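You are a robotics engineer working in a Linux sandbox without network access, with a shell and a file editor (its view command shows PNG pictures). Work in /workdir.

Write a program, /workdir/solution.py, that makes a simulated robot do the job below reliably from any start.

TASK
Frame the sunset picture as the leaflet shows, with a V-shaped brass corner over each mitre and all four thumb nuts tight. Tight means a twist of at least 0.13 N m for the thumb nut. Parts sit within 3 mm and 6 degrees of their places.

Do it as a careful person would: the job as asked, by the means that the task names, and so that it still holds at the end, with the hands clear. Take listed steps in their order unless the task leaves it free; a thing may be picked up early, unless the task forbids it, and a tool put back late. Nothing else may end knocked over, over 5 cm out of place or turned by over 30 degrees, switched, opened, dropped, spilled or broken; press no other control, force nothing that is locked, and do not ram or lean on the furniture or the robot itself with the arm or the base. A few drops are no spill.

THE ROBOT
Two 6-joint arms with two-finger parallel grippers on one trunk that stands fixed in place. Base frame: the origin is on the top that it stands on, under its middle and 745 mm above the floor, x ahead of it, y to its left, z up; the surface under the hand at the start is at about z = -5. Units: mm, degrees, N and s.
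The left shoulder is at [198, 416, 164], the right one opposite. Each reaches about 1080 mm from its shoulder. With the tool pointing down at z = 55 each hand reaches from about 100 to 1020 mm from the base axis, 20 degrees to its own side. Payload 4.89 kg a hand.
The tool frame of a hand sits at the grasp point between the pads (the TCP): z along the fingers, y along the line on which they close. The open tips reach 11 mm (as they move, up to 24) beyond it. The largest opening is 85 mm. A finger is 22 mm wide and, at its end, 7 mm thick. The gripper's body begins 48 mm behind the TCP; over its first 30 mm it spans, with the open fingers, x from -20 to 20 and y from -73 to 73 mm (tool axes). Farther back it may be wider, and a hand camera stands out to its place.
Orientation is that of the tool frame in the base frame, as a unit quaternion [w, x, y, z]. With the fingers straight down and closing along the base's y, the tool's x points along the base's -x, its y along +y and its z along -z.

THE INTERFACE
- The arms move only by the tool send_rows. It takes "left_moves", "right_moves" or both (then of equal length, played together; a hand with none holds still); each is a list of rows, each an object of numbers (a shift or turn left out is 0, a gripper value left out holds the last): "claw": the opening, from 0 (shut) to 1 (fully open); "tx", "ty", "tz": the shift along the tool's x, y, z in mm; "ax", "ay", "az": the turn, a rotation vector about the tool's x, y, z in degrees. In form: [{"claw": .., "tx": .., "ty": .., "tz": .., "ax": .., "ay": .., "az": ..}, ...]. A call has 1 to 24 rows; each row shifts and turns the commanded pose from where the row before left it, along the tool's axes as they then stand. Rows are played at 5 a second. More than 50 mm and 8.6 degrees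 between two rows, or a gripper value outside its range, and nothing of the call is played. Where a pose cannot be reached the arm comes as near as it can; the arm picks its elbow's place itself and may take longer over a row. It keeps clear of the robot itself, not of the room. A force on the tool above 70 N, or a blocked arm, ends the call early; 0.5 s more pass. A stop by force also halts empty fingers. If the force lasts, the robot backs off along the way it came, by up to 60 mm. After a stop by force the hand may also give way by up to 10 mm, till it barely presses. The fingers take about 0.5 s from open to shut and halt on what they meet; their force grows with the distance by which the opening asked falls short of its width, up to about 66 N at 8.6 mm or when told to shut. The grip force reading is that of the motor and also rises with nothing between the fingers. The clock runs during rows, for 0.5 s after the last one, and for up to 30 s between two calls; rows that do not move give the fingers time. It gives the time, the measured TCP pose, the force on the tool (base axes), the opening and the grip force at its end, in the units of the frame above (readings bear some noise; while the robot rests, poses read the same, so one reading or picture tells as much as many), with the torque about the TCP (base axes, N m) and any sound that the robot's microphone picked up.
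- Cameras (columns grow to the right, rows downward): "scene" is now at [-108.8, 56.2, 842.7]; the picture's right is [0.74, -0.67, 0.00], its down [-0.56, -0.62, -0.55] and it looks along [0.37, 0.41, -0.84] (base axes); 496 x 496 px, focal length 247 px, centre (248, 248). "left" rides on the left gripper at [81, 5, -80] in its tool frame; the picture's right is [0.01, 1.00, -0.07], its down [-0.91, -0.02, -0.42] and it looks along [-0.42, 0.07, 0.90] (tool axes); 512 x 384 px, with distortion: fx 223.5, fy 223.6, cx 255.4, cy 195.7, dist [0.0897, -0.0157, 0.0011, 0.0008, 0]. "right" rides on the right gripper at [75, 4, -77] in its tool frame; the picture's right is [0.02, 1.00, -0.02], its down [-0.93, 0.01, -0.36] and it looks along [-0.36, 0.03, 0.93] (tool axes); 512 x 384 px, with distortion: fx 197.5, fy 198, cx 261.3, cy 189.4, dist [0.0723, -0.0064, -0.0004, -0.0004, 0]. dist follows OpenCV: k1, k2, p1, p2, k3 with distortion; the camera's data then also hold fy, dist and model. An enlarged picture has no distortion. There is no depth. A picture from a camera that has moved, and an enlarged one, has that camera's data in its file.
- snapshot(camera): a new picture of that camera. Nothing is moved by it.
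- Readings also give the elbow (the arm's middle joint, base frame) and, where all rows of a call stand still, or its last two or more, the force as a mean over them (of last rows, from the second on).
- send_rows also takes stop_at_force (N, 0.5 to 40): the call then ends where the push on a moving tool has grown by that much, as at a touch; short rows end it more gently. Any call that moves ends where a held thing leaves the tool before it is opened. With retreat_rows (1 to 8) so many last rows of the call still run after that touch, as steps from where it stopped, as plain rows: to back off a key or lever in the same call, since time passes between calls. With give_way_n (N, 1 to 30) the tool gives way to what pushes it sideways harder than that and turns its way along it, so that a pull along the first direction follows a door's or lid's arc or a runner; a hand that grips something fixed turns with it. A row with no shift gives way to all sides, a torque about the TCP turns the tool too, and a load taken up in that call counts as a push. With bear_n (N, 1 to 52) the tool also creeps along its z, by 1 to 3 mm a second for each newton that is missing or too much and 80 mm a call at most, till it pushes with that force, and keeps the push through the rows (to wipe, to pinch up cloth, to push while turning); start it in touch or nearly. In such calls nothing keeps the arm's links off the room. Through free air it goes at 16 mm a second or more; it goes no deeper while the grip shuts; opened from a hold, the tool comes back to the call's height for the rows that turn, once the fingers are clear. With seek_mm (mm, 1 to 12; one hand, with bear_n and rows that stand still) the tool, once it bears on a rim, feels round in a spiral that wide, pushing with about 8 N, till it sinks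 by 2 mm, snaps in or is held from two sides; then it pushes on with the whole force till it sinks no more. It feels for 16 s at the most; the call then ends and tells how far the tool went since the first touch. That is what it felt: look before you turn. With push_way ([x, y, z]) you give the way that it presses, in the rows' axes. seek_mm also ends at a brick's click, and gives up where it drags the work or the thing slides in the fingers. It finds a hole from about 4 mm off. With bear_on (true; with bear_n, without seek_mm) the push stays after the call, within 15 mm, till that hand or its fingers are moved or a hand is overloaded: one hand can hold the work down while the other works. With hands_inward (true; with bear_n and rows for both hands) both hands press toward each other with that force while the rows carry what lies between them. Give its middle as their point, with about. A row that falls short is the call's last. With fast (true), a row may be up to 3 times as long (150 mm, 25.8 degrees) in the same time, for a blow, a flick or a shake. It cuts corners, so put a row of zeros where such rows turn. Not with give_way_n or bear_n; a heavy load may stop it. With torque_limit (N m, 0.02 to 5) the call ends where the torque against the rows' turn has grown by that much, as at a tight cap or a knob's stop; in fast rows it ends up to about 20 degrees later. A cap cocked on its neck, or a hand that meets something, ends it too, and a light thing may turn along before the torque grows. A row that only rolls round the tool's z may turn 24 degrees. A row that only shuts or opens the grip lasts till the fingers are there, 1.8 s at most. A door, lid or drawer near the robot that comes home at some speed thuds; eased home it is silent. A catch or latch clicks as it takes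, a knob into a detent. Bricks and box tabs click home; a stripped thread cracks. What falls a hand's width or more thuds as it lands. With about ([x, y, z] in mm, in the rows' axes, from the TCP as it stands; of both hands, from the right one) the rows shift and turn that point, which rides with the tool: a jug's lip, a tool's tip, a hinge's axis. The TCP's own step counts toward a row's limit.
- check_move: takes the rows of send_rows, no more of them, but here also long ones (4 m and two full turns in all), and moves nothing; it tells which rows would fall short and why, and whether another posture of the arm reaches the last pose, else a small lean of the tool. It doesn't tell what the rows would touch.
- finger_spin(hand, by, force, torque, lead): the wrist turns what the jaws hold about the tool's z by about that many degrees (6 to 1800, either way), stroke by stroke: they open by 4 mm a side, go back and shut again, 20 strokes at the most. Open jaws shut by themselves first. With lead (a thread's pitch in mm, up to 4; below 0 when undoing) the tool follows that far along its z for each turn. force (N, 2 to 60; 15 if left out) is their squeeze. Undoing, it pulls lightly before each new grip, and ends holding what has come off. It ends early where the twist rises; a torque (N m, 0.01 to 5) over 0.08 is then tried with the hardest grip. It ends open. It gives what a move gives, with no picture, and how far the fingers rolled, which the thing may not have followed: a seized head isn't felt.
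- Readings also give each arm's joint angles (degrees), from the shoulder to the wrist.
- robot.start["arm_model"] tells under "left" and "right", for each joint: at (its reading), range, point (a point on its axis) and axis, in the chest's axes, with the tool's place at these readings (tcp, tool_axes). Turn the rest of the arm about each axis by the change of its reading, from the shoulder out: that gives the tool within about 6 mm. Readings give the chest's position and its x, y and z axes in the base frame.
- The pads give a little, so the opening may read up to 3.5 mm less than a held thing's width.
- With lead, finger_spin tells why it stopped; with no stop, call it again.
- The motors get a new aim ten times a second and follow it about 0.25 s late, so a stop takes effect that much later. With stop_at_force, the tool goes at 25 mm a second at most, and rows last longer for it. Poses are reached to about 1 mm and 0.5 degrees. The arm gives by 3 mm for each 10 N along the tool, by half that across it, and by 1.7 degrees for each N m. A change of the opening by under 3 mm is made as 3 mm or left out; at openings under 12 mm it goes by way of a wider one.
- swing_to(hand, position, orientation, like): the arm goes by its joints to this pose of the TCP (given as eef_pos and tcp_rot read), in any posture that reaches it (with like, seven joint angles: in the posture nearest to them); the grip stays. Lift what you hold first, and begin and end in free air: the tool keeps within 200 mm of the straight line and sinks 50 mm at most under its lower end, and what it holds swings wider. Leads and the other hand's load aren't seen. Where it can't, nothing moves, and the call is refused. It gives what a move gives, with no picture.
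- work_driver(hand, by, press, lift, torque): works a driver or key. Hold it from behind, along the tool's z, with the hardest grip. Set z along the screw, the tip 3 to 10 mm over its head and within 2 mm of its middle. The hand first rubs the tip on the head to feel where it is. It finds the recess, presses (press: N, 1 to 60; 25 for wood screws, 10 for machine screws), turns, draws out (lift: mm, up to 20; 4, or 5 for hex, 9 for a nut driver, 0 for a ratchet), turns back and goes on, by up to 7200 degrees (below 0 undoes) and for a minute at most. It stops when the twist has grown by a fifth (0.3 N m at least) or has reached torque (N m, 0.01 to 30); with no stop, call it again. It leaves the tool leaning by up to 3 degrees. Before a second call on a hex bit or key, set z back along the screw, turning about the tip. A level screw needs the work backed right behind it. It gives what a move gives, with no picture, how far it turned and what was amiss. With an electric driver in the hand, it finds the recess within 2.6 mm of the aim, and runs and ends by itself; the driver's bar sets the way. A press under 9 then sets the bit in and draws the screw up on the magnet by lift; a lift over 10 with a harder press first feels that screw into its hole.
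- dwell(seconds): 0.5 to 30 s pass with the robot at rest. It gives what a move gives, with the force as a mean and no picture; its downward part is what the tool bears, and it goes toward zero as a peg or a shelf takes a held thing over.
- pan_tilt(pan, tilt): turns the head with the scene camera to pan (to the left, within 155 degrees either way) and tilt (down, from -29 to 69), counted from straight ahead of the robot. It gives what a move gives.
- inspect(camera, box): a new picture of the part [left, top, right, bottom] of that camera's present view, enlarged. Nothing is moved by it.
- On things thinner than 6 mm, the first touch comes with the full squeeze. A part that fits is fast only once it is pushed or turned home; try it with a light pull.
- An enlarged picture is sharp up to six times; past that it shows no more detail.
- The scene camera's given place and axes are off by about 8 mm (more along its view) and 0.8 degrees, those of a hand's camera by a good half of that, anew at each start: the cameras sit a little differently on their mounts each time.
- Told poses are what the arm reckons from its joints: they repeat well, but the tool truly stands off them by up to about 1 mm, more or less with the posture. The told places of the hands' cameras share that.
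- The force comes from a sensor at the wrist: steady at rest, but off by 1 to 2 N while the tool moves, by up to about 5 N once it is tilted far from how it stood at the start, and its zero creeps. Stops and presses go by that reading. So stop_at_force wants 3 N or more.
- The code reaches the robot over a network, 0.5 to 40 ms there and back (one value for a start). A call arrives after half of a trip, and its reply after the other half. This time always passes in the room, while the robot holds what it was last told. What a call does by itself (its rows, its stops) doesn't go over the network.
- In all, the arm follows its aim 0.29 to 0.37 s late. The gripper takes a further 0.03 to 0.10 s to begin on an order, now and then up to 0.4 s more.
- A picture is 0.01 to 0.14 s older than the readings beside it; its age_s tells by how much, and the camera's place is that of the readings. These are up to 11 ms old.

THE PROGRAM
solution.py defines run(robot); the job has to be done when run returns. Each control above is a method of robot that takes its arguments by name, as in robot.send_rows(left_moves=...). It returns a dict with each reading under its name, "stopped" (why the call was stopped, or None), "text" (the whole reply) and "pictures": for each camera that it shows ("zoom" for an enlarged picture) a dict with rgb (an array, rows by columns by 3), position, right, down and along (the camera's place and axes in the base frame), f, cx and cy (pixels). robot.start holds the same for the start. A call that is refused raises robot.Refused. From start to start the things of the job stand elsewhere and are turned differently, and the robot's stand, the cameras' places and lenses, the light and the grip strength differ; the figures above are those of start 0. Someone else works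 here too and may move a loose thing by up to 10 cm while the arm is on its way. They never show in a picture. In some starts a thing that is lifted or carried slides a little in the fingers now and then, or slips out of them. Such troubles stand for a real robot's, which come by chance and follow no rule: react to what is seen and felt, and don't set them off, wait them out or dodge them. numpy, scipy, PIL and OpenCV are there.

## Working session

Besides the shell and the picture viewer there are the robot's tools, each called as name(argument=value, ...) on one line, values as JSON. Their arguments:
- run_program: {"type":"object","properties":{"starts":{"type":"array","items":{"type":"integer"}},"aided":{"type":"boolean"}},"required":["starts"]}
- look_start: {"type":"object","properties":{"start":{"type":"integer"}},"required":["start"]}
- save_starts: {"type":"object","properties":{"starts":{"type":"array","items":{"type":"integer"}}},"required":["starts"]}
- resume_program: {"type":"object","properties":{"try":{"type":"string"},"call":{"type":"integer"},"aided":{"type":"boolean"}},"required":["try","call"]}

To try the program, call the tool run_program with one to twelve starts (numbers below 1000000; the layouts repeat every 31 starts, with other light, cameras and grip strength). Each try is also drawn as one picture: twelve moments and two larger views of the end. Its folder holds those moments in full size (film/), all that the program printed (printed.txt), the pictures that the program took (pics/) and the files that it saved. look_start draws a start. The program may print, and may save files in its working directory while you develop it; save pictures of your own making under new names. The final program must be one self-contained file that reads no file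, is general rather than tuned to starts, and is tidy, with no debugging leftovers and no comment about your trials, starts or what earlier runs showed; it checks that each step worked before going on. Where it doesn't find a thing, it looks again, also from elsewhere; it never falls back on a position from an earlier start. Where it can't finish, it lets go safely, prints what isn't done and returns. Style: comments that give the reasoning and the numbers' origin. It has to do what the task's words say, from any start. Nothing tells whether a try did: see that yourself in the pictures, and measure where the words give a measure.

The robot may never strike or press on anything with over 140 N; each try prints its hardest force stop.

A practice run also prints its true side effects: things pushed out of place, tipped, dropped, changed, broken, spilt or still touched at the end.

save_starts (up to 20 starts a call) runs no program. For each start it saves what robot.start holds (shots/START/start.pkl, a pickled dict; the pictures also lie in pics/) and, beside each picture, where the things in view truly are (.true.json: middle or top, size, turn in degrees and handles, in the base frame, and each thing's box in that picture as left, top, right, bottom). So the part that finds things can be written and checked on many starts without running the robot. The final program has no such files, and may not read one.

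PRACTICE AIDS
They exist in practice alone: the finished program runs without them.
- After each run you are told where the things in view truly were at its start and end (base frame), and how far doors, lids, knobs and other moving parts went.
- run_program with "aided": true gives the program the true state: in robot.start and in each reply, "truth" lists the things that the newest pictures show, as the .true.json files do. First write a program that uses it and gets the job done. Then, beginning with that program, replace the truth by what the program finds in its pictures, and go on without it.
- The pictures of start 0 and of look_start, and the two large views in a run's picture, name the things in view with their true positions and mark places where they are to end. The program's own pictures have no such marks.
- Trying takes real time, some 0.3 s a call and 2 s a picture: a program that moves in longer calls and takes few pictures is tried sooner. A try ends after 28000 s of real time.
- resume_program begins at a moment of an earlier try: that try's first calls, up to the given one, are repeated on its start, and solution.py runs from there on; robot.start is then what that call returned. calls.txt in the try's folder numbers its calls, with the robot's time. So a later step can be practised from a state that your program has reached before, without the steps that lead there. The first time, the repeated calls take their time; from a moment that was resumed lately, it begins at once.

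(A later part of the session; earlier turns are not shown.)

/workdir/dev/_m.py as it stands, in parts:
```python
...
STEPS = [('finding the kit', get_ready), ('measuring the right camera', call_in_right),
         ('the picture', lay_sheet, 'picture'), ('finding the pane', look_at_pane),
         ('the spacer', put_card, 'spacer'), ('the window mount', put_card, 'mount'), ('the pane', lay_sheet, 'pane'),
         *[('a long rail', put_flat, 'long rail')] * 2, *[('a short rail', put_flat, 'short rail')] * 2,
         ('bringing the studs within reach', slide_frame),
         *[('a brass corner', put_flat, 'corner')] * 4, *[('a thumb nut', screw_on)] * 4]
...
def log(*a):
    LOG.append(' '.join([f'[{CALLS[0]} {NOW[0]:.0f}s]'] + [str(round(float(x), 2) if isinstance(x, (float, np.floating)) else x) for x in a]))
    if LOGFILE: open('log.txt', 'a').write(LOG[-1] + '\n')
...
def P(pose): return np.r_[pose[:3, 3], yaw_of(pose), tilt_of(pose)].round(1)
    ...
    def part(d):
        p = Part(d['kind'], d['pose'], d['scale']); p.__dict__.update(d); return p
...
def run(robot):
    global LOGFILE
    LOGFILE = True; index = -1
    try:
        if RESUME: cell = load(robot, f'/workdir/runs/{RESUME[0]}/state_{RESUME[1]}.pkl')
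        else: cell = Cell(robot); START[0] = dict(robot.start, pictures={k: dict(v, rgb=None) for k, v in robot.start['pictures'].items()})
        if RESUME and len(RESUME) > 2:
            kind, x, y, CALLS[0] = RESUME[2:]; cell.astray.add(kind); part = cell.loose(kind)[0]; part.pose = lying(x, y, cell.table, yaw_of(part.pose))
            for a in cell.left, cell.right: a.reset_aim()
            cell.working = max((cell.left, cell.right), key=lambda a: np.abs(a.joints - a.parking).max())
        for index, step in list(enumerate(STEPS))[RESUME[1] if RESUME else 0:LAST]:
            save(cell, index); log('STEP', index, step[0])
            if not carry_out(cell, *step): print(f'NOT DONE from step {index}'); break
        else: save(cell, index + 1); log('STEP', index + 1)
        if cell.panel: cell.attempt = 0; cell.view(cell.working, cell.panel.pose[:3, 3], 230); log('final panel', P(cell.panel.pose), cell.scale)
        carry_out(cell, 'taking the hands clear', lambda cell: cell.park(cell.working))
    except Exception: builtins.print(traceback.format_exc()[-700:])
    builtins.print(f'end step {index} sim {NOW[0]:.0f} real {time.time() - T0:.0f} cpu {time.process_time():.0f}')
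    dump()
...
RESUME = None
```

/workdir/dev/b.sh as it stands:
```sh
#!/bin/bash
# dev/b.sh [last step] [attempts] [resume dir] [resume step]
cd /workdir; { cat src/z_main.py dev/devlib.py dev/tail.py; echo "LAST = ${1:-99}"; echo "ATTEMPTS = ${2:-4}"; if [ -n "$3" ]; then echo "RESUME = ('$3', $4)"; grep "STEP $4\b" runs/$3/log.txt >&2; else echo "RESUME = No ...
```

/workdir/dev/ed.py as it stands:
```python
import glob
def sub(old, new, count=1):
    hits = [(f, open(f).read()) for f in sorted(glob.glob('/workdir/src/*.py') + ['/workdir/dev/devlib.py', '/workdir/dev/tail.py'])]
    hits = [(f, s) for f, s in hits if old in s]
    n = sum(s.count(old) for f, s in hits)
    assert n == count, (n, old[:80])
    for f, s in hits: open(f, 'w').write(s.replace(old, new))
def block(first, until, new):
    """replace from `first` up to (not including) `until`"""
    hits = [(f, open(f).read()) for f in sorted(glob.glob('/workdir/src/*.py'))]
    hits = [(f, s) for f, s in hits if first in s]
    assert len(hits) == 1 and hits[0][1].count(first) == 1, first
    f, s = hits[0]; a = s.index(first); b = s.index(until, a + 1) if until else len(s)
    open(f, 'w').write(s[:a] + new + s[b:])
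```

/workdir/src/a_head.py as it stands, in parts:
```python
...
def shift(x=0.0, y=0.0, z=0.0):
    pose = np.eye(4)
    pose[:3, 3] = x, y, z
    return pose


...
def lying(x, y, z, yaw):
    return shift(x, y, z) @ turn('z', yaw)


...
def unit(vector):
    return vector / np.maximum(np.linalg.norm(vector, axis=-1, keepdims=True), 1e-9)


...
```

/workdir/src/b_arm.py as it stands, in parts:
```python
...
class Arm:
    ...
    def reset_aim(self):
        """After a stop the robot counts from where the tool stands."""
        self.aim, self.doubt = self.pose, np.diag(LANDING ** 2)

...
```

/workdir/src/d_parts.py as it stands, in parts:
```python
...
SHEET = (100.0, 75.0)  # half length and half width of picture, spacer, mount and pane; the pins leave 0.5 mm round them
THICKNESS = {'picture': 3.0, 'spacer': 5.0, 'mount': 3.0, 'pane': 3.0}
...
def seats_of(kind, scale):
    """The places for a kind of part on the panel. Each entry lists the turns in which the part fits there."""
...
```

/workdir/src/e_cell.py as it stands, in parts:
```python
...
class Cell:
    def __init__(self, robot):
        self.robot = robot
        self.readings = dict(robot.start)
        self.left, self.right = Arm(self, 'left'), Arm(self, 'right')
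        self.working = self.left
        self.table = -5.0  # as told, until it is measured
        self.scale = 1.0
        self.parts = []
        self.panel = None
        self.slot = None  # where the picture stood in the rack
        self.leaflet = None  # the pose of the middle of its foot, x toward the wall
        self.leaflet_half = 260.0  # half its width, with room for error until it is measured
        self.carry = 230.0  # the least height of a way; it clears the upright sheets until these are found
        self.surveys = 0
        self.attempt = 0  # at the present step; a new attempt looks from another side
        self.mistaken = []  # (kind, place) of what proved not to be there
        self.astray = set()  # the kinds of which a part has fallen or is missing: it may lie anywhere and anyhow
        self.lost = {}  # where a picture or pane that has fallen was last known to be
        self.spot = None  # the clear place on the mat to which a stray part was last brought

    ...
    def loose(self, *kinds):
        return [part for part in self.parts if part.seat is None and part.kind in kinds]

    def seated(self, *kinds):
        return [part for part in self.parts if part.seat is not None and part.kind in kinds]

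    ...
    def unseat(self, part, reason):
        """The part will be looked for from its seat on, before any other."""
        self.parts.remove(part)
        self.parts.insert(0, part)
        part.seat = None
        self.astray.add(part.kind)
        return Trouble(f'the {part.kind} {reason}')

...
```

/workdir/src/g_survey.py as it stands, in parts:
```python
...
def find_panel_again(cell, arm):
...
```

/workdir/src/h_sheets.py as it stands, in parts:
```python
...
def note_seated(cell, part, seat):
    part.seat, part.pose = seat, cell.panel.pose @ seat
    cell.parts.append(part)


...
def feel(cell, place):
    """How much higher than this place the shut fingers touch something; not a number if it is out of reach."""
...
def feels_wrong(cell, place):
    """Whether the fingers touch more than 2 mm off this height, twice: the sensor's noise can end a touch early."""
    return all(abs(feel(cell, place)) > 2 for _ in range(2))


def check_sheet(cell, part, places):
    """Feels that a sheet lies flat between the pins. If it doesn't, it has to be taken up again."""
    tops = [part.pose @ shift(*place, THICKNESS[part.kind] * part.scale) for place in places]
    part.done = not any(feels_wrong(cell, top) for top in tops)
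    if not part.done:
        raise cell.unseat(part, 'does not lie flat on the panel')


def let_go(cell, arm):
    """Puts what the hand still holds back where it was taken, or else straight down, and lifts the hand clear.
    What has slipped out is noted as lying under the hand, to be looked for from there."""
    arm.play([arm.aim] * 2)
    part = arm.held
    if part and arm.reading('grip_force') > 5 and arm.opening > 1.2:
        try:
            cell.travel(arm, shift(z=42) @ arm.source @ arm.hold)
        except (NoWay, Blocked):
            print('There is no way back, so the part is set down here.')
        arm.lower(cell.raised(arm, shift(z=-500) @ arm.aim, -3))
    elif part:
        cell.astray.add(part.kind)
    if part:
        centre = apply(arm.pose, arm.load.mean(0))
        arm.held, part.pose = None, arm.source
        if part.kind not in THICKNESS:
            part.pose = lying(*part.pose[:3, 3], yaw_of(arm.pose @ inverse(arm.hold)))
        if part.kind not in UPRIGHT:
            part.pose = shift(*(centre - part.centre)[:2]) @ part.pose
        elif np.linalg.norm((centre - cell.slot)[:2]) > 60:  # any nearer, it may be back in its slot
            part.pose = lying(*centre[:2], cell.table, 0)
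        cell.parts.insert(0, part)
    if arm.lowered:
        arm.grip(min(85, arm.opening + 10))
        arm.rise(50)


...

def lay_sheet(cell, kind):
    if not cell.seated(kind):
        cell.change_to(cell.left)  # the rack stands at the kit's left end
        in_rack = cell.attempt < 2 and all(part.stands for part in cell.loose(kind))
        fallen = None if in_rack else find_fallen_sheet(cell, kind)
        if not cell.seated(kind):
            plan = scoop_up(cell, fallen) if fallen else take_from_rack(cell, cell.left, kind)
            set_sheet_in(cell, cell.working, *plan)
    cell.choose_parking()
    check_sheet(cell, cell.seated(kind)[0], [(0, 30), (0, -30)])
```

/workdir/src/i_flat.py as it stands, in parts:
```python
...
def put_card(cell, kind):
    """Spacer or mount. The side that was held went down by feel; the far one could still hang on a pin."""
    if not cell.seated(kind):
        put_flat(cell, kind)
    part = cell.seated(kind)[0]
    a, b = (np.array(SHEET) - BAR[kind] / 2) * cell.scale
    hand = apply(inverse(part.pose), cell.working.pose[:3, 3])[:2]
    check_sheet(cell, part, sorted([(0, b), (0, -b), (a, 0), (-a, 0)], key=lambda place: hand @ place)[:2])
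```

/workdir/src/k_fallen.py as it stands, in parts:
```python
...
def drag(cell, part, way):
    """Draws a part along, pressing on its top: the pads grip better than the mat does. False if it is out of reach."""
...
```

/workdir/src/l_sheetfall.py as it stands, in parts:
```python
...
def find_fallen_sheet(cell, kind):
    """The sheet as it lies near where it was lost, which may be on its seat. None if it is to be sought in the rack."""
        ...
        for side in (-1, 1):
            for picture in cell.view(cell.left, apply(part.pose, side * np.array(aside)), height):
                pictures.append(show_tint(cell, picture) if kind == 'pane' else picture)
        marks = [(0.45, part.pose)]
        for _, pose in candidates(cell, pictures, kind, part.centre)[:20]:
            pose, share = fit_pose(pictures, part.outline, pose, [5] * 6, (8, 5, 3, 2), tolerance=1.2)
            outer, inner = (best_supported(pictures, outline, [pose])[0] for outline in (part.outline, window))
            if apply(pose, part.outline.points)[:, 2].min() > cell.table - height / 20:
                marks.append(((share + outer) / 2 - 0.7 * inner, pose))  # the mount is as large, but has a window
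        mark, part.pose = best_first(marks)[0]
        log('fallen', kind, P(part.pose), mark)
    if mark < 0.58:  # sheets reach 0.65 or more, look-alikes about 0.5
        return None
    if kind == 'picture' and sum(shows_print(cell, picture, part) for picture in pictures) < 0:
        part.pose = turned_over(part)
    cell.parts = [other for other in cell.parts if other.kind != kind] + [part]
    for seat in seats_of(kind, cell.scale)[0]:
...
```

View /workdir/dev/m.png

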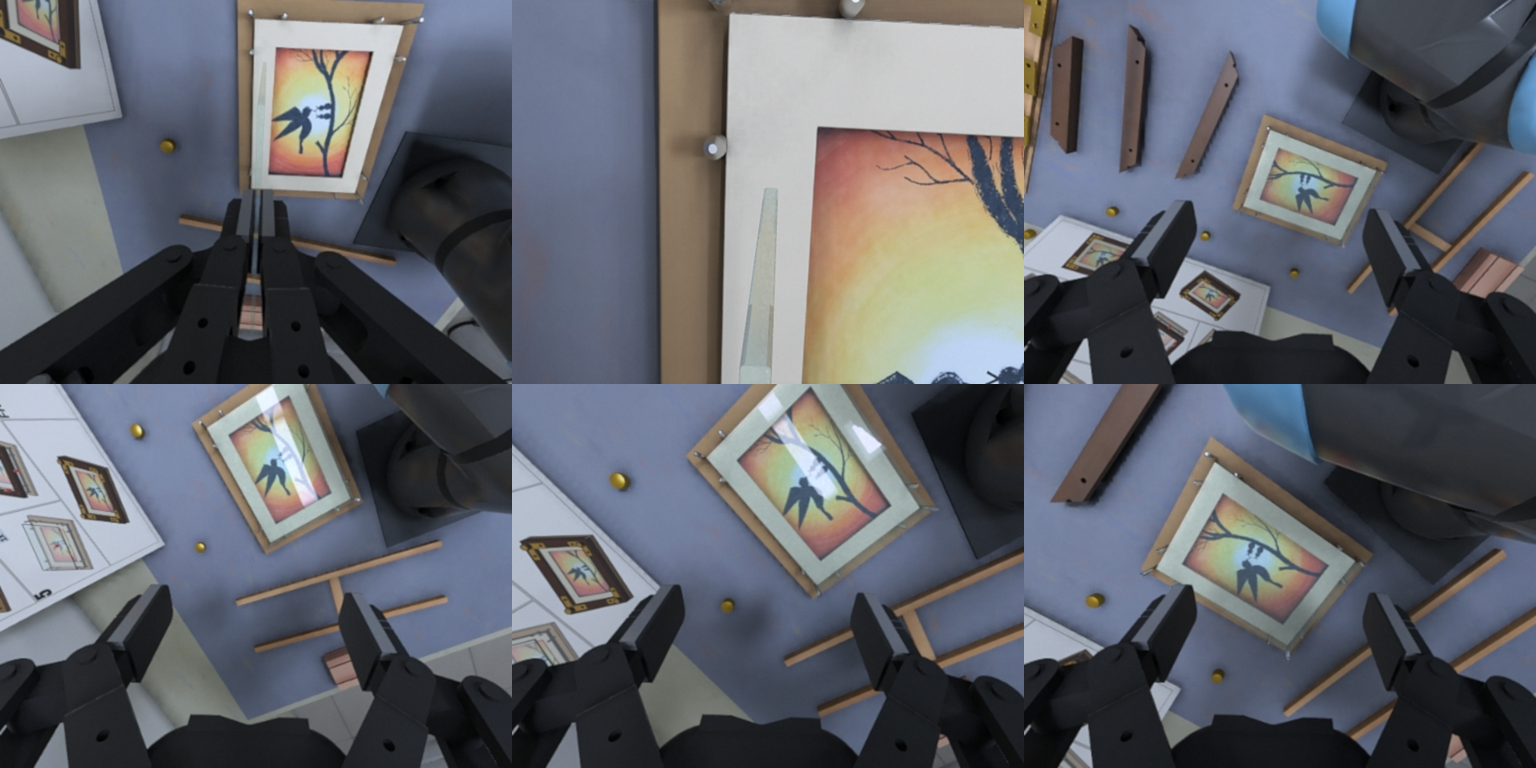

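run_program(starts=[440], aided=true)

```text
start 440: the program ran to its end; ended at 490 s after 260 calls; force stops 0; side effects: none; picture: runs/057_start440/film.png
truly, at the start (base frame, mm): frame back panel middle [264.0, 324.0, 20.0], turned -82.0 degrees; sunset picture middle [283.0, 695.0, 73.0], turned 3.0 degrees; black spacer middle [227.0, 564.0, 11.0], turned -88.0 degrees; cream window mount middle [399.0, 559.0, 10.0], turned -76.0 degrees; clear pane middle [281.0, 737.0, 73.0], turned 3.0 degrees; long frame rail middle [258.0, 133.0, 7.0], turned -2.0 degrees; short frame rail middle [320.0, -72.0, 7.0], turned -172.0 degrees; long frame rail middle [288.0, 25.0, 7.0], turned 11.0 degrees; short frame rail middle [119.0, -31.0, 7.0], turned 117.0 degrees; brass corner middle [231.0, -138.0, 11.0], turned -89.0 degrees; brass corner middle [318.0, -137.0, 11.0], turned -83.0 degrees; brass corner middle [401.0, -134.0, 11.0], turned -84.0 degrees; brass corner middle [484.0, -135.0, 11.0], turned 80.0 degrees; thumb nut middle [453.0, 389.0, 4.0], turned -114.0 degrees; thumb nut middle [455.0, 201.0, 4.0], turned -111.0 degrees; thumb nut middle [483.0, 35.0, 4.0], turned -179.0 degrees
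truly, at the end (base frame, mm): frame back panel middle [279.0, 323.0, 20.0], turned -80.0 degrees; sunset picture middle [279.0, 322.0, 11.0], turned -80.0 degrees; black spacer middle [279.0, 322.0, 15.0], turned -80.0 degrees; cream window mount middle [279.0, 322.0, 18.0], turned -81.0 degrees; clear pane middle [279.0, 323.0, 21.0], turned 100.0 degrees; long frame rail middle [258.0, 133.0, 7.0], turned -2.0 degrees; short frame rail middle [320.0, -72.0, 7.0], turned -172.0 degrees; long frame rail middle [288.0, 25.0, 7.0], turned 11.0 degrees; short frame rail middle [119.0, -31.0, 7.0], turned 117.0 degrees; brass corner middle [231.0, -138.0, 11.0], turned -89.0 degrees; brass corner middle [318.0, -137.0, 11.0], turned -83.0 degrees; brass corner middle [401.0, -134.0, 11.0], turned -84.0 degrees; brass corner middle [484.0, -135.0, 11.0], turned 80.0 degrees; thumb nut middle [455.0, 201.0, 4.0], turned -111.0 degrees
truly, parts that move: light switch rocker turns from -7 (shut) to 7 (open) degrees: 7 at the start, 7 to 7 on the way, 7 at the end
[184] Trouble with the window mount: the left arm: stopped in row 13 (left hand): the held thing left the tool; the commanded pose is now the measured one.
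end step 6 sim 490 real 569 cpu 73
```

```bash
cd /workdir && cat dev/bi.sh; cat > /tmp/e6.py <<'EOF'
exec(open('/workdir/dev/ed.py').read())
block("def check_sheet(cell, part, places):", "def let_go(", '''def lies_flat(cell, part, places):
    """Feels at these places whether a sheet lies flat between the pins."""
    tops = [part.pose @ shift(*place, THICKNESS[part.kind] * part.scale) for place in places]
    part.done = not any(feels_wrong(cell, top) for top in tops)
    return part.done


''')
sub("""    check_sheet(cell, part, sorted([(0, b), (0, -b), (a, 0), (-a, 0)], key=lambda place: hand @ place)[:2])
""", """    if not lies_flat(cell, part, sorted([(0, b), (0, -b), (a, 0), (-a, 0)], key=lambda place: hand @ place)[:2]):
        raise cell.unseat(part, 'does not lie flat on the panel')
""")
sub("""    check_sheet(cell, cell.seated(kind)[0], [(0, 30), (0, -30)])
""", """    part, nudges = cell.seated(kind)[0], 0
    while not lies_flat(cell, part, [(0, 30), (0, -30)]):
        nudges += 1
        if nudges > 3 or not nudge_in(cell, part, 8 * nudges):
            raise cell.unseat(part, 'does not lie flat on the panel')
""")
sub("""def lay_sheet(cell, kind):""", '''def nudge_in(cell, part, length):
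    """A sheet that is a few mm off rides on the pins with one edge, which is then 16 mm or more up. So it is drawn
    toward its low side, where the other pins stop it just as it drops in. False if no such slope is felt."""
    top = part.pose @ shift(z=THICKNESS[part.kind] * part.scale)
    ways = np.array([(1, 0), (0, 1), (-1, 0), (0, -1)])
    heights = np.array([feel(cell, top @ shift(*way * SHEET / 2)) for way in ways])
    log('nudge', heights)
    cell.pane_rides = part.kind == 'pane' and np.any(heights > 2)
    rise = top[:3, :2] @ (heights @ ways)
    return heights.min() > -2 and np.linalg.norm(rise) > 3 and drag(cell, copy.copy(part), -length * unit(rise))


def lay_sheet(cell, kind):''')
sub("""        self.spot = None  # the clear""", """        self.pane_rides = False  # whether the pane was last felt to ride on the pins
        self.spot = None  # the clear""")
sub("""    cell.astray.add(kind)
    for height, aside""", """    doubt = 0 if cell.pane_rides else 0.7  # the mount is as large, but has a window; that shows through the pane, too
    cell.astray.add(kind)
    for height, aside""")
sub("""                marks.append(((share + outer) / 2 - 0.7 * inner, pose))  # the mount is as large, but has a window""",
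    """                marks.append(((share + outer) / 2 - doubt * inner, pose))
                log('   sheet?', P(pose), share, outer, inner) if share + outer > 1 else None""")
sub("""        for index, step in list(enumerate(STEPS))""", """        if os.path.exists('/workdir/dev/hook.py') and RESUME: exec(open('/workdir/dev/hook.py').read(), dict(globals(), cell=cell))
        for index, step in list(enumerate(STEPS))""")
EOF
python3 /tmp/e6.py; cat > dev/hook.py <<'EOF'
for a in cell.left, cell.right: a.reset_aim()
cell.working = cell.left; CALLS[0] = 226
find_panel_again(cell, cell.left)
p = cell.loose('pane')[0]; cell.parts.remove(p); note_seated(cell, p, seats_of('pane', cell.scale)[0][0])
cell.unseat(p, ''); cell.pane_rides = True
q = find_fallen_sheet(cell, 'pane')
cell.parts = [x for x in cell.parts if x.kind != 'pane']; note_seated(cell, p, seats_of('pane', cell.scale)[0][0])
EOF
dev/b.sh 7 3 057_start440 6; python3 dev/final.py -n | head -3
```

```text
#!/bin/bash
# dev/bi.sh "CHANCE dict" [last step] [seed]
cd /workdir; { cat src/z_main.py dev/devlib.py dev/tail.py dev/inject.py; echo "CHANCE = $1; LAST = ${2:-99}; SEED = ${3:-0}; GO_ON = (); ATTEMPTS = 7; RESUME = None"; } > dev/_m.py; ./build.sh dev/_m.py
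2905 solution.py
lines 2769 long 0
unused top []
unused attr set() [][228 424s] STEP 6 the pane
```

resume_program(try="056_start440", call=226, aided=true)

```text
start 440: the program ran to its end; ended at 532 s after 48 calls; force stops 0; side effects: none; picture: runs/058_start440/film.png
truly, at the start (base frame, mm): frame back panel middle [264.0, 324.0, 20.0], turned -82.0 degrees; sunset picture middle [283.0, 695.0, 73.0], turned 3.0 degrees; black spacer middle [227.0, 564.0, 11.0], turned -88.0 degrees; cream window mount middle [399.0, 559.0, 10.0], turned -76.0 degrees; clear pane middle [281.0, 737.0, 73.0], turned 3.0 degrees; long frame rail middle [258.0, 133.0, 7.0], turned -2.0 degrees; short frame rail middle [320.0, -72.0, 7.0], turned -172.0 degrees; long frame rail middle [288.0, 25.0, 7.0], turned 11.0 degrees; short frame rail middle [119.0, -31.0, 7.0], turned 117.0 degrees; brass corner middle [231.0, -138.0, 11.0], turned -89.0 degrees; brass corner middle [318.0, -137.0, 11.0], turned -83.0 degrees; brass corner middle [401.0, -134.0, 11.0], turned -84.0 degrees; brass corner middle [484.0, -135.0, 11.0], turned 80.0 degrees; thumb nut middle [453.0, 389.0, 4.0], turned -114.0 degrees; thumb nut middle [455.0, 201.0, 4.0], turned -111.0 degrees; thumb nut middle [483.0, 35.0, 4.0], turned -179.0 degrees
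truly, at the end (base frame, mm): frame back panel middle [279.0, 324.0, 20.0], turned -84.0 degrees; sunset picture middle [279.0, 324.0, 11.0], turned -84.0 degrees; black spacer middle [279.0, 324.0, 15.0], turned -84.0 degrees; cream window mount middle [279.0, 324.0, 18.0], turned -84.0 degrees; clear pane middle [279.0, 324.0, 21.0], turned -84.0 degrees; long frame rail middle [258.0, 133.0, 7.0], turned -2.0 degrees; short frame rail middle [320.0, -72.0, 7.0], turned -172.0 degrees; long frame rail middle [288.0, 25.0, 7.0], turned 11.0 degrees; short frame rail middle [119.0, -31.0, 7.0], turned 117.0 degrees; brass corner middle [231.0, -138.0, 11.0], turned -89.0 degrees; brass corner middle [318.0, -137.0, 11.0], turned -83.0 degrees; brass corner middle [401.0, -134.0, 11.0], turned -84.0 degrees; brass corner middle [484.0, -135.0, 11.0], turned 80.0 degrees; thumb nut middle [455.0, 201.0, 4.0], turned -111.0 degrees
end step 6 sim 532 real 616 cpu 29
```

```bash
cd /workdir && cut -c1-140 runs/058_start440/log.txt | head -70; cat dev/inject.py
```

```text
[229 428s] panel [ 1.4   2.64 -2.77] 0.99
[235 434s]    sheet? [278.5 326.4  22.   95.9   3.5] 0.91 0.88 0.62
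[235 434s]    sheet? [278.5 326.4  22.1  95.9   3.6] 0.92 0.88 0.62
[235 434s]    sheet? [278.5 326.4  22.   95.9   3.6] 0.91 0.88 0.62
[235 434s]    sheet? [278.5 326.4  22.   95.9   3.6] 0.91 0.88 0.62
[235 434s]    sheet? [278.5 326.4  22.   95.9   3.6] 0.91 0.88 0.62
[235 434s]    sheet? [278.5 326.4  22.   95.9   3.5] 0.91 0.88 0.62
[235 434s]    sheet? [278.5 326.4  22.   95.9   3.5] 0.91 0.88 0.62
[235 434s]    sheet? [278.5 326.4  22.   95.9   3.5] 0.91 0.88 0.62
[235 434s]    sheet? [278.5 326.4  22.   95.9   3.5] 0.91 0.88 0.62
[235 434s]    sheet? [278.5 326.5  21.9  95.9   3.4] 0.91 0.88 0.62
[235 434s]    sheet? [278.5 326.4  22.   95.9   3.5] 0.91 0.88 0.62
[235 434s]    sheet? [280.3 309.8  20.8  95.9   3.1] 0.68 0.41 0.23
[235 434s]    sheet? [280.3 309.8  20.7  96.    3.4] 0.68 0.41 0.23
[235 434s]    sheet? [276.6 345.9  22.7  95.8   3.1] 0.69 0.44 0.3
[235 434s]    sheet? [277.1 340.4  22.4  95.9   3.1] 0.68 0.44 0.25
[235 434s]    sheet? [276.6 345.9  22.9  95.9   3.4] 0.69 0.44 0.3
[235 434s]    sheet? [276.6 345.9  22.9  95.9   3.4] 0.69 0.44 0.3
[235 434s]    sheet? [280.3 309.8  20.8  96.    3.5] 0.68 0.41 0.23
[235 434s]    sheet? [278.3 344.9   7.1  94.6   9.4] 0.54 0.58 0.17
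[235 434s] fallen pane [278.5 326.4  22.1  95.9   3.6] 0.9
[241 449s]    sheet? [279.  326.7  17.5  95.5   1.7] 0.73 0.84 0.68
[241 449s]    sheet? [278.5 326.2  22.8  96.    3.9] 0.78 0.89 0.51
[241 449s]    sheet? [278.8 326.8  18.3  95.6   0.9] 0.72 0.84 0.66
[241 449s]    sheet? [278.9 326.7  17.8  95.6   1.3] 0.72 0.84 0.68
[241 449s]    sheet? [278.8 326.8  18.3  95.6   0.9] 0.72 0.84 0.67
[241 449s]    sheet? [279.  326.7  17.2  95.5   1.9] 0.73 0.84 0.68
[241 449s]    sheet? [279.  326.7  17.4  95.5   1.8] 0.73 0.84 0.68
[241 449s]    sheet? [279.  326.7  17.4  95.5   1.7] 0.73 0.84 0.68
[241 449s]    sheet? [278.9 326.7  17.7  95.6   1.4] 0.72 0.84 0.68
[241 449s]    sheet? [279.1 326.6  16.9  95.5   2. ] 0.71 0.84 0.68
[241 449s]    sheet? [279.  326.7  17.4  95.5   1.7] 0.74 0.84 0.68
[241 449s]    sheet? [278.2 345.7   9.5  94.4  11. ] 0.58 0.58 0.17
[241 449s]    sheet? [282.6 301.1   9.5  97.2  13. ] 0.62 0.56 0.21
[241 449s]    sheet? [278.1 345.7   9.8  94.3  11.2] 0.57 0.58 0.17
[241 449s]    sheet? [282.6 301.2   9.4  97.2  12.9] 0.62 0.56 0.21
[241 449s]    sheet? [278.2 345.7   9.6  94.3  11.1] 0.58 0.58 0.17
[241 449s]    sheet? [282.6 301.1   9.5  97.2  13. ] 0.62 0.56 0.21
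[241 449s]    sheet? [282.6 301.1   9.7  97.3  13.1] 0.62 0.56 0.21
[241 449s] fallen pane [278.5 326.2  22.8  96.    3.9] 0.84
[241 449s] STEP 6 the pane
[243 470s] touch 6.7 15
[246 476s] touch 6.9 15
[249 482s] touch 11.21 15
[252 488s] touch 6.9 15
[255 495s] touch 3.65 0
[258 501s] touch 7.55 0
[259 502s] nudge [11.21  6.9   3.65  7.55]
[259 502s] shove [ 0.15 -8.    0.  ]
[265 516s] touch -0.6 15
[268 522s] touch 0.35 0
[269 524s] Done: the pane.
[269 524s] STEP 7
[272 526s] final panel [278.9 324.    8.7  96.    0. ] 0.93
[274 532s] Done: taking the hands clear.
# practice only: lets parts fall on purpose, to try the recovery
FUSE = [None]; RNG = [None]
_send, _take_up, _carry_out = Arm.send, take_up, carry_out
ARMED = [False]
def send(self, rows, **options):
    if self.held and FUSE[0] is not None and not options:
        k = int(max(0, FUSE[0]) / 0.2)
        if k < len(rows):
            FUSE[0] = None; was = self.opening
            rows = [dict(r) for r in rows[:k + 3]] + [{}] * max(0, k + 3 - len(rows)); rows[k]['claw'] = max(was + 5, 12.5) / 85
            _send(self, [r or {'tx': 0} for r in rows]); self.reset_aim(); log('DROPPED', self.held.kind, P(self.pose))
            raise Trouble('dropped')
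        FUSE[0] -= 0.2 * len(rows) + 0.5
    elif options: FUSE[0] = None
    return _send(self, rows, **options)
Arm.send = send
def take_up(cell, arm, part, width, pose):
    if ARMED[0]: FUSE[0] = RNG[0].uniform(0.6, 7.5 if part.kind in UPRIGHT else 5.0); ARMED[0] = False
    _take_up(cell, arm, part, width, pose)
def carry_out(cell, name, *a):
    if RNG[0] is None: RNG[0] = np.random.default_rng(int(abs(sum(START[0]['pictures']['scene']['position'])) * 10) + SEED)
    ARMED[0] = RNG[0].random() < max([p for k, p in CHANCE.items() if k in name and 'find' not in name] or [0]); FUSE[0] = None
    ok = _carry_out(cell, name, *a)
    if not ok: print(f'FAILED {name}')
    return ok or any(k in name for k in GO_ON)
_tighten = tighten
def tighten(cell, nut):
    if CHANCE.get("tighten"): return _tighten(cell, nut)
    nut.done = True
def print(text):
    log(text)
    if 'FAILED' in text or 'NOT' in text: builtins.print(f'[{CALLS[0]}]', text[:150], flush=True)
```

```bash
cd /workdir && rm dev/hook.py && python3 - <<'EOF'
exec(open('/workdir/dev/ed.py').read())
sub("""
                log('   sheet?', P(pose), share, outer, inner) if share + outer > 1 else None""", "")
s=open('dev/inject.py').read()
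s+='''
_set_sheet_in = set_sheet_in
def set_sheet_in(cell, arm, end, offset, seat, bar):
    part, r = arm.held, RNG[0]; off = np.eye(4)
    if CHANCE.get('misplace') and cell.attempt == 0:
        off = lying(r.choice([-1, 1]) * r.uniform(2, 9) * (r.random() < .8), r.uniform(-9, 6) * (r.random() < .5), 0, r.uniform(-3, 3) * (r.random() < .4)); log('MISPLACED', P(off))
    _set_sheet_in(cell, arm, end, offset, seat @ off, bar)
    part.seat, part.pose = seat, cell.panel.pose @ seat
'''
open('dev/inject.py','w').write(s)
EOF
dev/bi.sh "dict(misplace=1)" 7 && python3 dev/sim.py 3
```

```text
2942 solution.py
3 24s 483 leaflet=32@5 sheet=77@1 arm=77@1 llllllllllllll3 ['17', '17']    
```

run_program(starts=[506,507,509,511,512,513,514,515], aided=true)

```text
start 506: the program ran to its end; ended at 402 s after 226 calls; force stops 0; side effects: none; picture: runs/059_start506/film.png
truly, at the start (base frame, mm): frame back panel middle [284.0, 9.0, 23.0], turned -90.0 degrees; sunset picture middle [264.0, 431.0, 76.0], turned 2.0 degrees; black spacer middle [291.0, 292.0, 14.0], turned -93.0 degrees; cream window mount middle [466.0, 284.0, 13.0], turned -93.0 degrees; long frame rail middle [305.0, -145.0, 10.0], turned 10.0 degrees; short frame rail middle [39.0, -266.0, 10.0], turned -170.0 degrees; long frame rail middle [275.0, -314.0, 10.0], turned 7.0 degrees; short frame rail middle [291.0, -227.0, 10.0], turned 4.0 degrees; brass corner middle [307.0, -408.0, 13.0], turned 92.0 degrees; brass corner middle [378.0, -438.0, 13.0], turned 92.0 degrees; brass corner middle [450.0, -475.0, 13.0], turned -109.0 degrees; thumb nut middle [433.0, 95.0, 6.0], turned 12.0 degrees; thumb nut middle [436.0, -43.0, 6.0], turned -72.0 degrees; framing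 leaflet middle [591.0, -41.0, 129.0], turned -87.0 degrees; corner rest middle [343.0, -431.0, 5.0], turned -112.0 degrees; folded orange t-shirt middle [266.0, -676.0, 29.0]
truly, at the end (base frame, mm): frame back panel middle [283.0, 9.0, 23.0], turned -90.0 degrees; sunset picture middle [283.0, 9.0, 14.0], turned -90.0 degrees; black spacer middle [283.0, 9.0, 18.0], turned -90.0 degrees; cream window mount middle [283.0, 8.0, 21.0], turned -90.0 degrees; clear pane middle [283.0, 8.0, 24.0], turned 90.0 degrees; long frame rail middle [305.0, -145.0, 10.0], turned 10.0 degrees; short frame rail middle [39.0, -266.0, 10.0], turned -170.0 degrees; long frame rail middle [275.0, -314.0, 10.0], turned 7.0 degrees; short frame rail middle [291.0, -227.0, 10.0], turned 4.0 degrees; brass corner middle [233.0, -386.0, 13.0], turned 62.0 degrees; brass corner middle [307.0, -408.0, 13.0], turned 92.0 degrees; brass corner middle [378.0, -438.0, 13.0], turned 92.0 degrees; thumb nut middle [433.0, 95.0, 6.0], turned 12.0 degrees; thumb nut middle [141.0, -8.0, 6.0], turned -18.0 degrees
truly, parts that move: door lever turns from 0 (shut) to 40 (open) degrees: -0 at the start, -0 to -0 on the way, -0 at the end; light switch rocker turns from -7 (shut) to 7 (open) degrees: 7 at the start, 7 to 7 on the way, 7 at the end
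end step 6 sim 402 real 612 cpu 53

start 507: the program ran to its end; ended at 633 s after 337 calls; force stops 0; side effects: none; picture: runs/059_start507/film.png
truly, at the start (base frame, mm): frame back panel middle [319.0, 588.0, 17.0], turned -14.0 degrees; sunset picture middle [410.0, 991.0, 73.0], turned -6.0 degrees; black spacer middle [389.0, 831.0, 1.0], turned -99.0 degrees; cream window mount middle [551.0, 841.0, 5.0], turned -96.0 degrees; clear pane middle [415.0, 1035.0, 73.0], turned -6.0 degrees; long frame rail middle [293.0, 426.0, 4.0], turned 8.0 degrees; short frame rail middle [309.0, 300.0, 4.0], turned -23.0 degrees; long frame rail middle [369.0, 347.0, 4.0], turned -16.0 degrees; short frame rail middle [69.0, 215.0, 4.0], turned 100.0 degrees; brass corner middle [285.0, 204.0, 7.0], turned 80.0 degrees; brass corner middle [365.0, 178.0, 7.0], turned -122.0 degrees; brass corner middle [449.0, 158.0, 7.0], turned -82.0 degrees; brass corner middle [535.0, 135.0, 7.0], turned -113.0 degrees; thumb nut middle [474.0, 511.0, -1.0], turned -100.0 degrees; thumb nut middle [435.0, 235.0, -1.0], turned -160.0 degrees; corner rest middle [407.0, 168.0, -1.0], turned -106.0 degrees
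truly, at the end (base frame, mm): frame back panel middle [319.0, 588.0, 17.0], turned -14.0 degrees; sunset picture middle [319.0, 587.0, 8.0], turned -14.0 degrees; black spacer middle [319.0, 587.0, 11.0], turned 166.0 degrees; cream window mount middle [319.0, 588.0, 15.0], turned 166.0 degrees; clear pane middle [320.0, 587.0, 18.0], turned 166.0 degrees; long frame rail middle [293.0, 426.0, 4.0], turned 8.0 degrees; short frame rail middle [309.0, 300.0, 4.0], turned -23.0 degrees; long frame rail middle [369.0, 347.0, 4.0], turned -16.0 degrees; short frame rail middle [69.0, 215.0, 4.0], turned 100.0 degrees; brass corner middle [285.0, 204.0, 7.0], turned 80.0 degrees; brass corner middle [365.0, 178.0, 7.0], turned -122.0 degrees; brass corner middle [449.0, 158.0, 7.0], turned -82.0 degrees; brass corner middle [535.0, 135.0, 7.0], turned -113.0 degrees; thumb nut middle [474.0, 511.0, -1.0], turned -100.0 degrees
truly, parts that move: light switch rocker turns from -7 (shut) to 7 (open) degrees: 7 at the start, 7 to 7 on the way, 7 at the end
end step 6 sim 633 real 973 cpu 79

start 509: the program ran to its end; ended at 490 s after 256 calls; force stops 0; side effects: none; picture: runs/059_start509/film.png
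truly, at the start (base frame, mm): frame back panel middle [292.0, 380.0, 16.0], turned -93.0 degrees; sunset picture middle [312.0, 823.0, 72.0], turned -1.0 degrees; black spacer middle [312.0, 699.0, 6.0], turned -89.0 degrees; cream window mount middle [491.0, 662.0, 5.0], turned -105.0 degrees; long frame rail middle [330.0, 191.0, 3.0], turned 2.0 degrees; short frame rail middle [32.0, 218.0, 3.0], turned 81.0 degrees; long frame rail middle [353.0, 133.0, 3.0], turned 177.0 degrees; short frame rail middle [306.0, 90.0, 3.0], turned -6.0 degrees; brass corner middle [112.0, -9.0, 7.0], turned -94.0 degrees; brass corner middle [188.0, -10.0, 7.0], turned -93.0 degrees; brass corner middle [261.0, -9.0, 7.0], turned 66.0 degrees; brass corner middle [347.0, -10.0, 7.0], turned 63.0 degrees; thumb nut middle [476.0, 495.0, -1.0], turned -54.0 degrees; thumb nut middle [423.0, 462.0, -1.0], turned 115.0 degrees; thumb nut middle [485.0, 333.0, -1.0], turned 174.0 degrees; thumb nut middle [434.0, 320.0, -1.0], turned 54.0 degrees
truly, at the end (base frame, mm): frame back panel middle [292.0, 380.0, 16.0], turned -93.0 degrees; sunset picture middle [292.0, 380.0, 7.0], turned -93.0 degrees; black spacer middle [293.0, 380.0, 11.0], turned 87.0 degrees; cream window mount middle [292.0, 380.0, 15.0], turned 87.0 degrees; clear pane middle [292.0, 380.0, 18.0], turned 87.0 degrees; long frame rail middle [330.0, 191.0, 3.0], turned 2.0 degrees; short frame rail middle [32.0, 218.0, 3.0], turned 81.0 degrees; long frame rail middle [353.0, 133.0, 3.0], turned 177.0 degrees; short frame rail middle [306.0, 90.0, 3.0], turned -6.0 degrees; brass corner middle [112.0, -9.0, 7.0], turned -94.0 degrees; brass corner middle [188.0, -10.0, 7.0], turned -93.0 degrees;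 brass corner middle [261.0, -9.0, 7.0], turned 66.0 degrees; brass corner middle [347.0, -10.0, 7.0], turned 63.0 degrees; thumb nut middle [423.0, 462.0, -1.0], turned 115.0 degrees; thumb nut middle [485.0, 333.0, -1.0], turned 174.0 degrees; thumb nut middle [434.0, 320.0, -1.0], turned 54.0 degrees
end step 6 sim 490 real 736 cpu 56

start 511: the program ran to its end; ended at 1003 s after 449 calls; force stops 1, the hardest at 78 N; side effects: none; picture: runs/059_start511/film.png
truly, at the start (base frame, mm): frame back panel middle [317.0, 144.0, 13.0], turned -10.0 degrees; sunset picture middle [391.0, 504.0, 66.0], turned -6.0 degrees; black spacer middle [282.0, 388.0, 2.0], turned -96.0 degrees; cream window mount middle [460.0, 370.0, 3.0], turned -102.0 degrees; long frame rail middle [553.0, -280.0, 0.0], turned 7.0 degrees; short frame rail middle [225.0, -162.0, 0.0], turned -4.0 degrees; long frame rail middle [330.0, -205.0, 0.0], turned -171.0 degrees; short frame rail middle [202.0, -6.0, 0.0], turned 6.0 degrees; brass corner middle [282.0, -330.0, 3.0], turned -95.0 degrees; brass corner middle [364.0, -345.0, 3.0], turned -118.0 degrees; brass corner middle [451.0, -358.0, 3.0], turned -93.0 degrees; brass corner middle [534.0, -363.0, 3.0], turned 108.0 degrees; thumb nut middle [469.0, 215.0, -4.0], turned -119.0 degrees; thumb nut middle [474.0, 25.0, -4.0], turned -13.0 degrees; thumb nut middle [387.0, -55.0, -4.0], turned -34.0 degrees; thumb nut middle [486.0, -10.0, -4.0], turned 125.0 degrees
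truly, at the end (base frame, mm): frame back panel middle [318.0, 147.0, 13.0], turned -9.0 degrees; sunset picture middle [317.0, 146.0, 4.0], turned 171.0 degrees; black spacer middle [282.0, 388.0, 2.0], turned -96.0 degrees; cream window mount middle [460.0, 370.0, 3.0], turned -102.0 degrees; clear pane middle [318.0, 146.0, 7.0], turned -9.0 degrees; long frame rail middle [553.0, -280.0, 0.0], turned 7.0 degrees; short frame rail middle [225.0, -162.0, 0.0], turned -4.0 degrees; long frame rail middle [330.0, -205.0, 0.0], turned -171.0 degrees; short frame rail middle [202.0, -6.0, 0.0], turned 6.0 degrees; brass corner middle [282.0, -330.0, 3.0], turned -95.0 degrees; brass corner middle [364.0, -345.0, 3.0], turned -118.0 degrees; brass corner middle [451.0, -358.0, 3.0], turned -93.0 degrees; brass corner middle [534.0, -363.0, 3.0], turned 108.0 degrees; thumb nut middle [469.0, 215.0, -4.0], turned -119.0 degrees; thumb nut middle [474.0, 25.0, -4.0], turned -13.0 degrees; thumb nut middle [387.0, -55.0, -4.0], turned -34.0 degrees
[443] FAILED the picture
[443] NOT DONE from step 2
end step 2 sim 1003 real 1374 cpu 214

start 512: the program ran to its end; ended at 414 s after 238 calls; force stops 0; side effects: none; picture: runs/059_start512/film.png
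truly, at the start (base frame, mm): frame back panel middle [355.0, 6.0, 21.0], turned -92.0 degrees; sunset picture middle [382.0, 426.0, 75.0], turned -6.0 degrees; black spacer middle [421.0, 250.0, 12.0], turned -88.0 degrees; cream window mount middle [583.0, 288.0, 11.0], turned -87.0 degrees; long frame rail middle [330.0, -149.0, 9.0], turned 4.0 degrees; short frame rail middle [356.0, -304.0, 9.0], turned -7.0 degrees; long frame rail middle [201.0, -214.0, 9.0], turned -13.0 degrees; short frame rail middle [227.0, -357.0, 9.0], turned -13.0 degrees; brass corner middle [370.0, -436.0, 12.0], turned -85.0 degrees; brass corner middle [449.0, -436.0, 12.0], turned -71.0 degrees; thumb nut middle [487.0, -29.0, 5.0], turned -138.0 degrees; framing leaflet middle [634.0, -112.0, 135.0], turned -97.0 degrees; light switch rocker middle [770.0, 242.0, 451.0], turned to 7.0 degrees (shut -7.0, open 7.0); mount rest middle [494.0, 296.0, 4.0], turned -70.0 degrees; corner rest middle [339.0, -439.0, 4.0], turned -87.0 degrees; folded orange t-shirt middle [297.0, -617.0, 28.0]
truly, at the end (base frame, mm): frame back panel middle [360.0, 6.0, 21.0], turned -91.0 degrees; sunset picture middle [360.0, 6.0, 13.0], turned 89.0 degrees; black spacer middle [360.0, 6.0, 16.0], turned -91.0 degrees; cream window mount middle [360.0, 6.0, 20.0], turned -91.0 degrees; clear pane middle [361.0, 6.0, 23.0], turned -91.0 degrees; long frame rail middle [330.0, -149.0, 9.0], turned 4.0 degrees; short frame rail middle [356.0, -304.0, 9.0], turned -7.0 degrees; long frame rail middle [201.0, -214.0, 9.0], turned -13.0 degrees; short frame rail middle [227.0, -357.0, 9.0], turned -13.0 degrees; brass corner middle [225.0, -440.0, 12.0], turned 121.0 degrees; brass corner middle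 [301.0, -438.0, 12.0], turned 80.0 degrees; brass corner middle [370.0, -436.0, 12.0], turned -85.0 degrees; brass corner middle [449.0, -436.0, 12.0], turned -71.0 degrees; thumb nut middle [220.0, 94.0, 5.0], turned -149.0 degrees; thumb nut middle [487.0, -29.0, 5.0], turned -138.0 degrees; thumb nut middle [136.0, -84.0, 5.0], turned 171.0 degrees
truly, parts that move: light switch rocker turns from -7 (shut) to 7 (open) degrees: 7 at the start, 7 to 7 on the way, 7 at the end
end step 6 sim 414 real 615 cpu 53

start 513: the program ran to its end; ended at 422 s after 229 calls; force stops 0; side effects: none; picture: runs/059_start513/film.png
truly, at the start (base frame, mm): frame back panel middle [313.0, 172.0, 16.0], turned 177.0 degrees; sunset picture middle [291.0, 562.0, 70.0], turned -180.0 degrees; black spacer middle [225.0, 409.0, 5.0], turned -82.0 degrees; cream window mount middle [403.0, 405.0, 7.0], turned -88.0 degrees; clear pane middle [291.0, 605.0, 70.0], turned -180.0 degrees; long frame rail middle [237.0, -35.0, 4.0], turned 7.0 degrees; short frame rail middle [174.0, -164.0, 4.0], turned 13.0 degrees; long frame rail middle [310.0, -91.0, 4.0], turned 11.0 degrees; short frame rail middle [289.0, -202.0, 4.0], turned 5.0 degrees; brass corner middle [126.0, -273.0, 7.0], turned -76.0 degrees; brass corner middle [204.0, -270.0, 7.0], turned -90.0 degrees; brass corner middle [286.0, -267.0, 7.0], turned -81.0 degrees; brass corner middle [362.0, -267.0, 7.0], turned -81.0 degrees; thumb nut middle [370.0, -15.0, 0.0], turned 164.0 degrees; thumb nut middle [448.0, 51.0, 0.0], turned 3.0 degrees; thumb nut middle [431.0, 12.0, 0.0], turned 79.0 degrees
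truly, at the end (base frame, mm): frame back panel middle [313.0, 172.0, 16.0], turned 177.0 degrees; sunset picture middle [313.0, 172.0, 8.0], turned 177.0 degrees; black spacer middle [313.0, 172.0, 11.0], turned -3.0 degrees; cream window mount middle [313.0, 172.0, 15.0], turned -3.0 degrees; clear pane middle [313.0, 172.0, 18.0], turned -3.0 degrees; long frame rail middle [237.0, -35.0, 4.0], turned 7.0 degrees; short frame rail middle [174.0, -164.0, 4.0], turned 13.0 degrees; long frame rail middle [310.0, -91.0, 4.0], turned 11.0 degrees; short frame rail middle [289.0, -202.0, 4.0], turned 5.0 degrees; brass corner middle [126.0, -273.0, 7.0], turned -76.0 degrees; brass corner middle [204.0, -270.0, 7.0], turned -90.0 degrees; brass corner middle [286.0, -267.0, 7.0], turned -81.0 degrees; brass corner middle [362.0, -267.0, 7.0], turned -81.0 degrees; thumb nut middle [370.0, -15.0, 0.0], turned 164.0 degrees; thumb nut middle [448.0, 51.0, 0.0], turned 3.0 degrees; thumb nut middle [431.0, 12.0, 0.0], turned 79.0 degrees
truly, parts that move: light switch rocker turns from -7 (shut) to 7 (open) degrees: 7 at the start, 7 to 7 on the way, 7 at the end
end step 6 sim 422 real 625 cpu 59

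start 514: the program ran to its end; ended at 632 s after 258 calls; force stops 0; side effects: none; picture: runs/059_start514/film.png
truly, at the start (base frame, mm): frame back panel middle [309.0, 67.0, 25.0], turned -90.0 degrees; black spacer middle [298.0, 340.0, 15.0], turned -89.0 degrees; cream window mount middle [488.0, 318.0, 14.0], turned -95.0 degrees; long frame rail middle [346.0, -119.0, 11.0], turned 3.0 degrees; short frame rail middle [323.0, -184.0, 11.0], turned 178.0 degrees; long frame rail middle [310.0, -232.0, 11.0], turned 179.0 degrees; short frame rail middle [320.0, -304.0, 11.0], turned 1.0 degrees; brass corner middle [219.0, -383.0, 13.0], turned -85.0 degrees; brass corner middle [301.0, -381.0, 13.0], turned 101.0 degrees; brass corner middle [379.0, -382.0, 13.0], turned 124.0 degrees; brass corner middle [465.0, -394.0, 13.0], turned -93.0 degrees; thumb nut middle [458.0, 83.0, 7.0], turned 132.0 degrees; thumb nut middle [490.0, 161.0, 7.0], turned -12.0 degrees; thumb nut middle [499.0, 24.0, 7.0], turned 150.0 degrees; framing leaflet middle [624.0, -111.0, 135.0], turned -95.0 degrees; light switch rocker middle [754.0, 322.0, 452.0], turned to 7.0 degrees (shut -7.0, open 7.0)
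truly, at the end (base frame, mm): frame back panel middle [309.0, 67.0, 25.0], turned -90.0 degrees; sunset picture middle [354.0, 475.0, 86.0], turned 178.0 degrees; black spacer middle [310.0, 337.0, 15.0], turned -92.0 degrees; cream window mount middle [502.0, 306.0, 14.0], turned -97.0 degrees; clear pane middle [356.0, 523.0, 86.0], turned 178.0 degrees; long frame rail middle [346.0, -119.0, 11.0], turned 3.0 degrees; short frame rail middle [323.0, -184.0, 11.0], turned 178.0 degrees; long frame rail middle [310.0, -232.0, 11.0], turned 179.0 degrees; short frame rail middle [320.0, -304.0, 11.0], turned 1.0 degrees; brass corner middle [219.0, -383.0, 13.0], turned -85.0 degrees; brass corner middle [301.0, -381.0, 13.0], turned 101.0 degrees; brass corner middle [379.0, -382.0, 13.0], turned 124.0 degrees; brass corner middle [465.0, -394.0, 13.0], turned -93.0 degrees; thumb nut middle [458.0, 83.0, 7.0], turned 132.0 degrees; thumb nut middle [490.0, 161.0, 7.0], turned -12.0 degrees; thumb nut middle [499.0, 24.0, 7.0], turned 150.0 degrees
truly, parts that move: light switch rocker turns from -7 (shut) to 7 (open) degrees: 7 at the start, 7 to 7 on the way, 7 at the end
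[254] FAILED the picture
[254] NOT DONE from step 2
end step 2 sim 632 real 908 cpu 267

start 515: the program ran to its end; ended at 672 s after 371 calls; force stops 0; side effects: none; picture: runs/059_start515/film.png
truly, at the start (base frame, mm): frame back panel middle [300.0, 128.0, 19.0], turned -75.0 degrees; black spacer middle [240.0, 402.0, 3.0], turned -83.0 degrees; cream window mount middle [410.0, 401.0, 7.0], turned -82.0 degrees; long frame rail middle [347.0, -43.0, 6.0], turned 19.0 degrees; short frame rail middle [328.0, -118.0, 6.0], turned -161.0 degrees; long frame rail middle [347.0, -174.0, 6.0], turned -169.0 degrees; short frame rail middle [119.0, -8.0, 6.0], turned 94.0 degrees; brass corner middle [247.0, -317.0, 8.0], turned -82.0 degrees; brass corner middle [333.0, -303.0, 8.0], turned 111.0 degrees; brass corner middle [417.0, -285.0, 8.0], turned 134.0 degrees; brass corner middle [494.0, -277.0, 8.0], turned 118.0 degrees; thumb nut middle [437.0, 107.0, 1.0], turned 44.0 degrees; thumb nut middle [557.0, -230.0, 1.0], turned -61.0 degrees; thumb nut middle [480.0, 96.0, 1.0], turned 76.0 degrees; framing leaflet middle [633.0, 84.0, 126.0], turned -85.0 degrees; light switch rocker middle [687.0, 443.0, 447.0], turned to 7.0 degrees (shut -7.0, open 7.0)
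truly, at the end (base frame, mm): frame back panel middle [270.0, 114.0, 19.0], turned -88.0 degrees; sunset picture middle [270.0, 115.0, 10.0], turned -88.0 degrees; cream window mount middle [271.0, 114.0, 18.0], turned -87.0 degrees; clear pane middle [270.0, 115.0, 21.0], turned -88.0 degrees; long frame rail middle [347.0, -43.0, 6.0], turned 19.0 degrees; short frame rail middle [328.0, -118.0, 6.0], turned -161.0 degrees; long frame rail middle [347.0, -174.0, 6.0], turned -169.0 degrees; short frame rail middle [119.0, -8.0, 6.0], turned 94.0 degrees; brass corner middle [247.0, -317.0, 8.0], turned -82.0 degrees; brass corner middle [333.0, -303.0, 8.0], turned 111.0 degrees; brass corner middle [417.0, -285.0, 8.0], turned 134.0 degrees; brass corner middle [494.0, -277.0, 8.0], turned 118.0 degrees; thumb nut middle [557.0, -230.0, 1.0], turned -61.0 degrees
truly, parts that move: light switch rocker turns from -7 (shut) to 7 (open) degrees: 7 at the start, 7 to 7 on the way, 7 at the end
end step 6 sim 672 real 977 cpu 83
```

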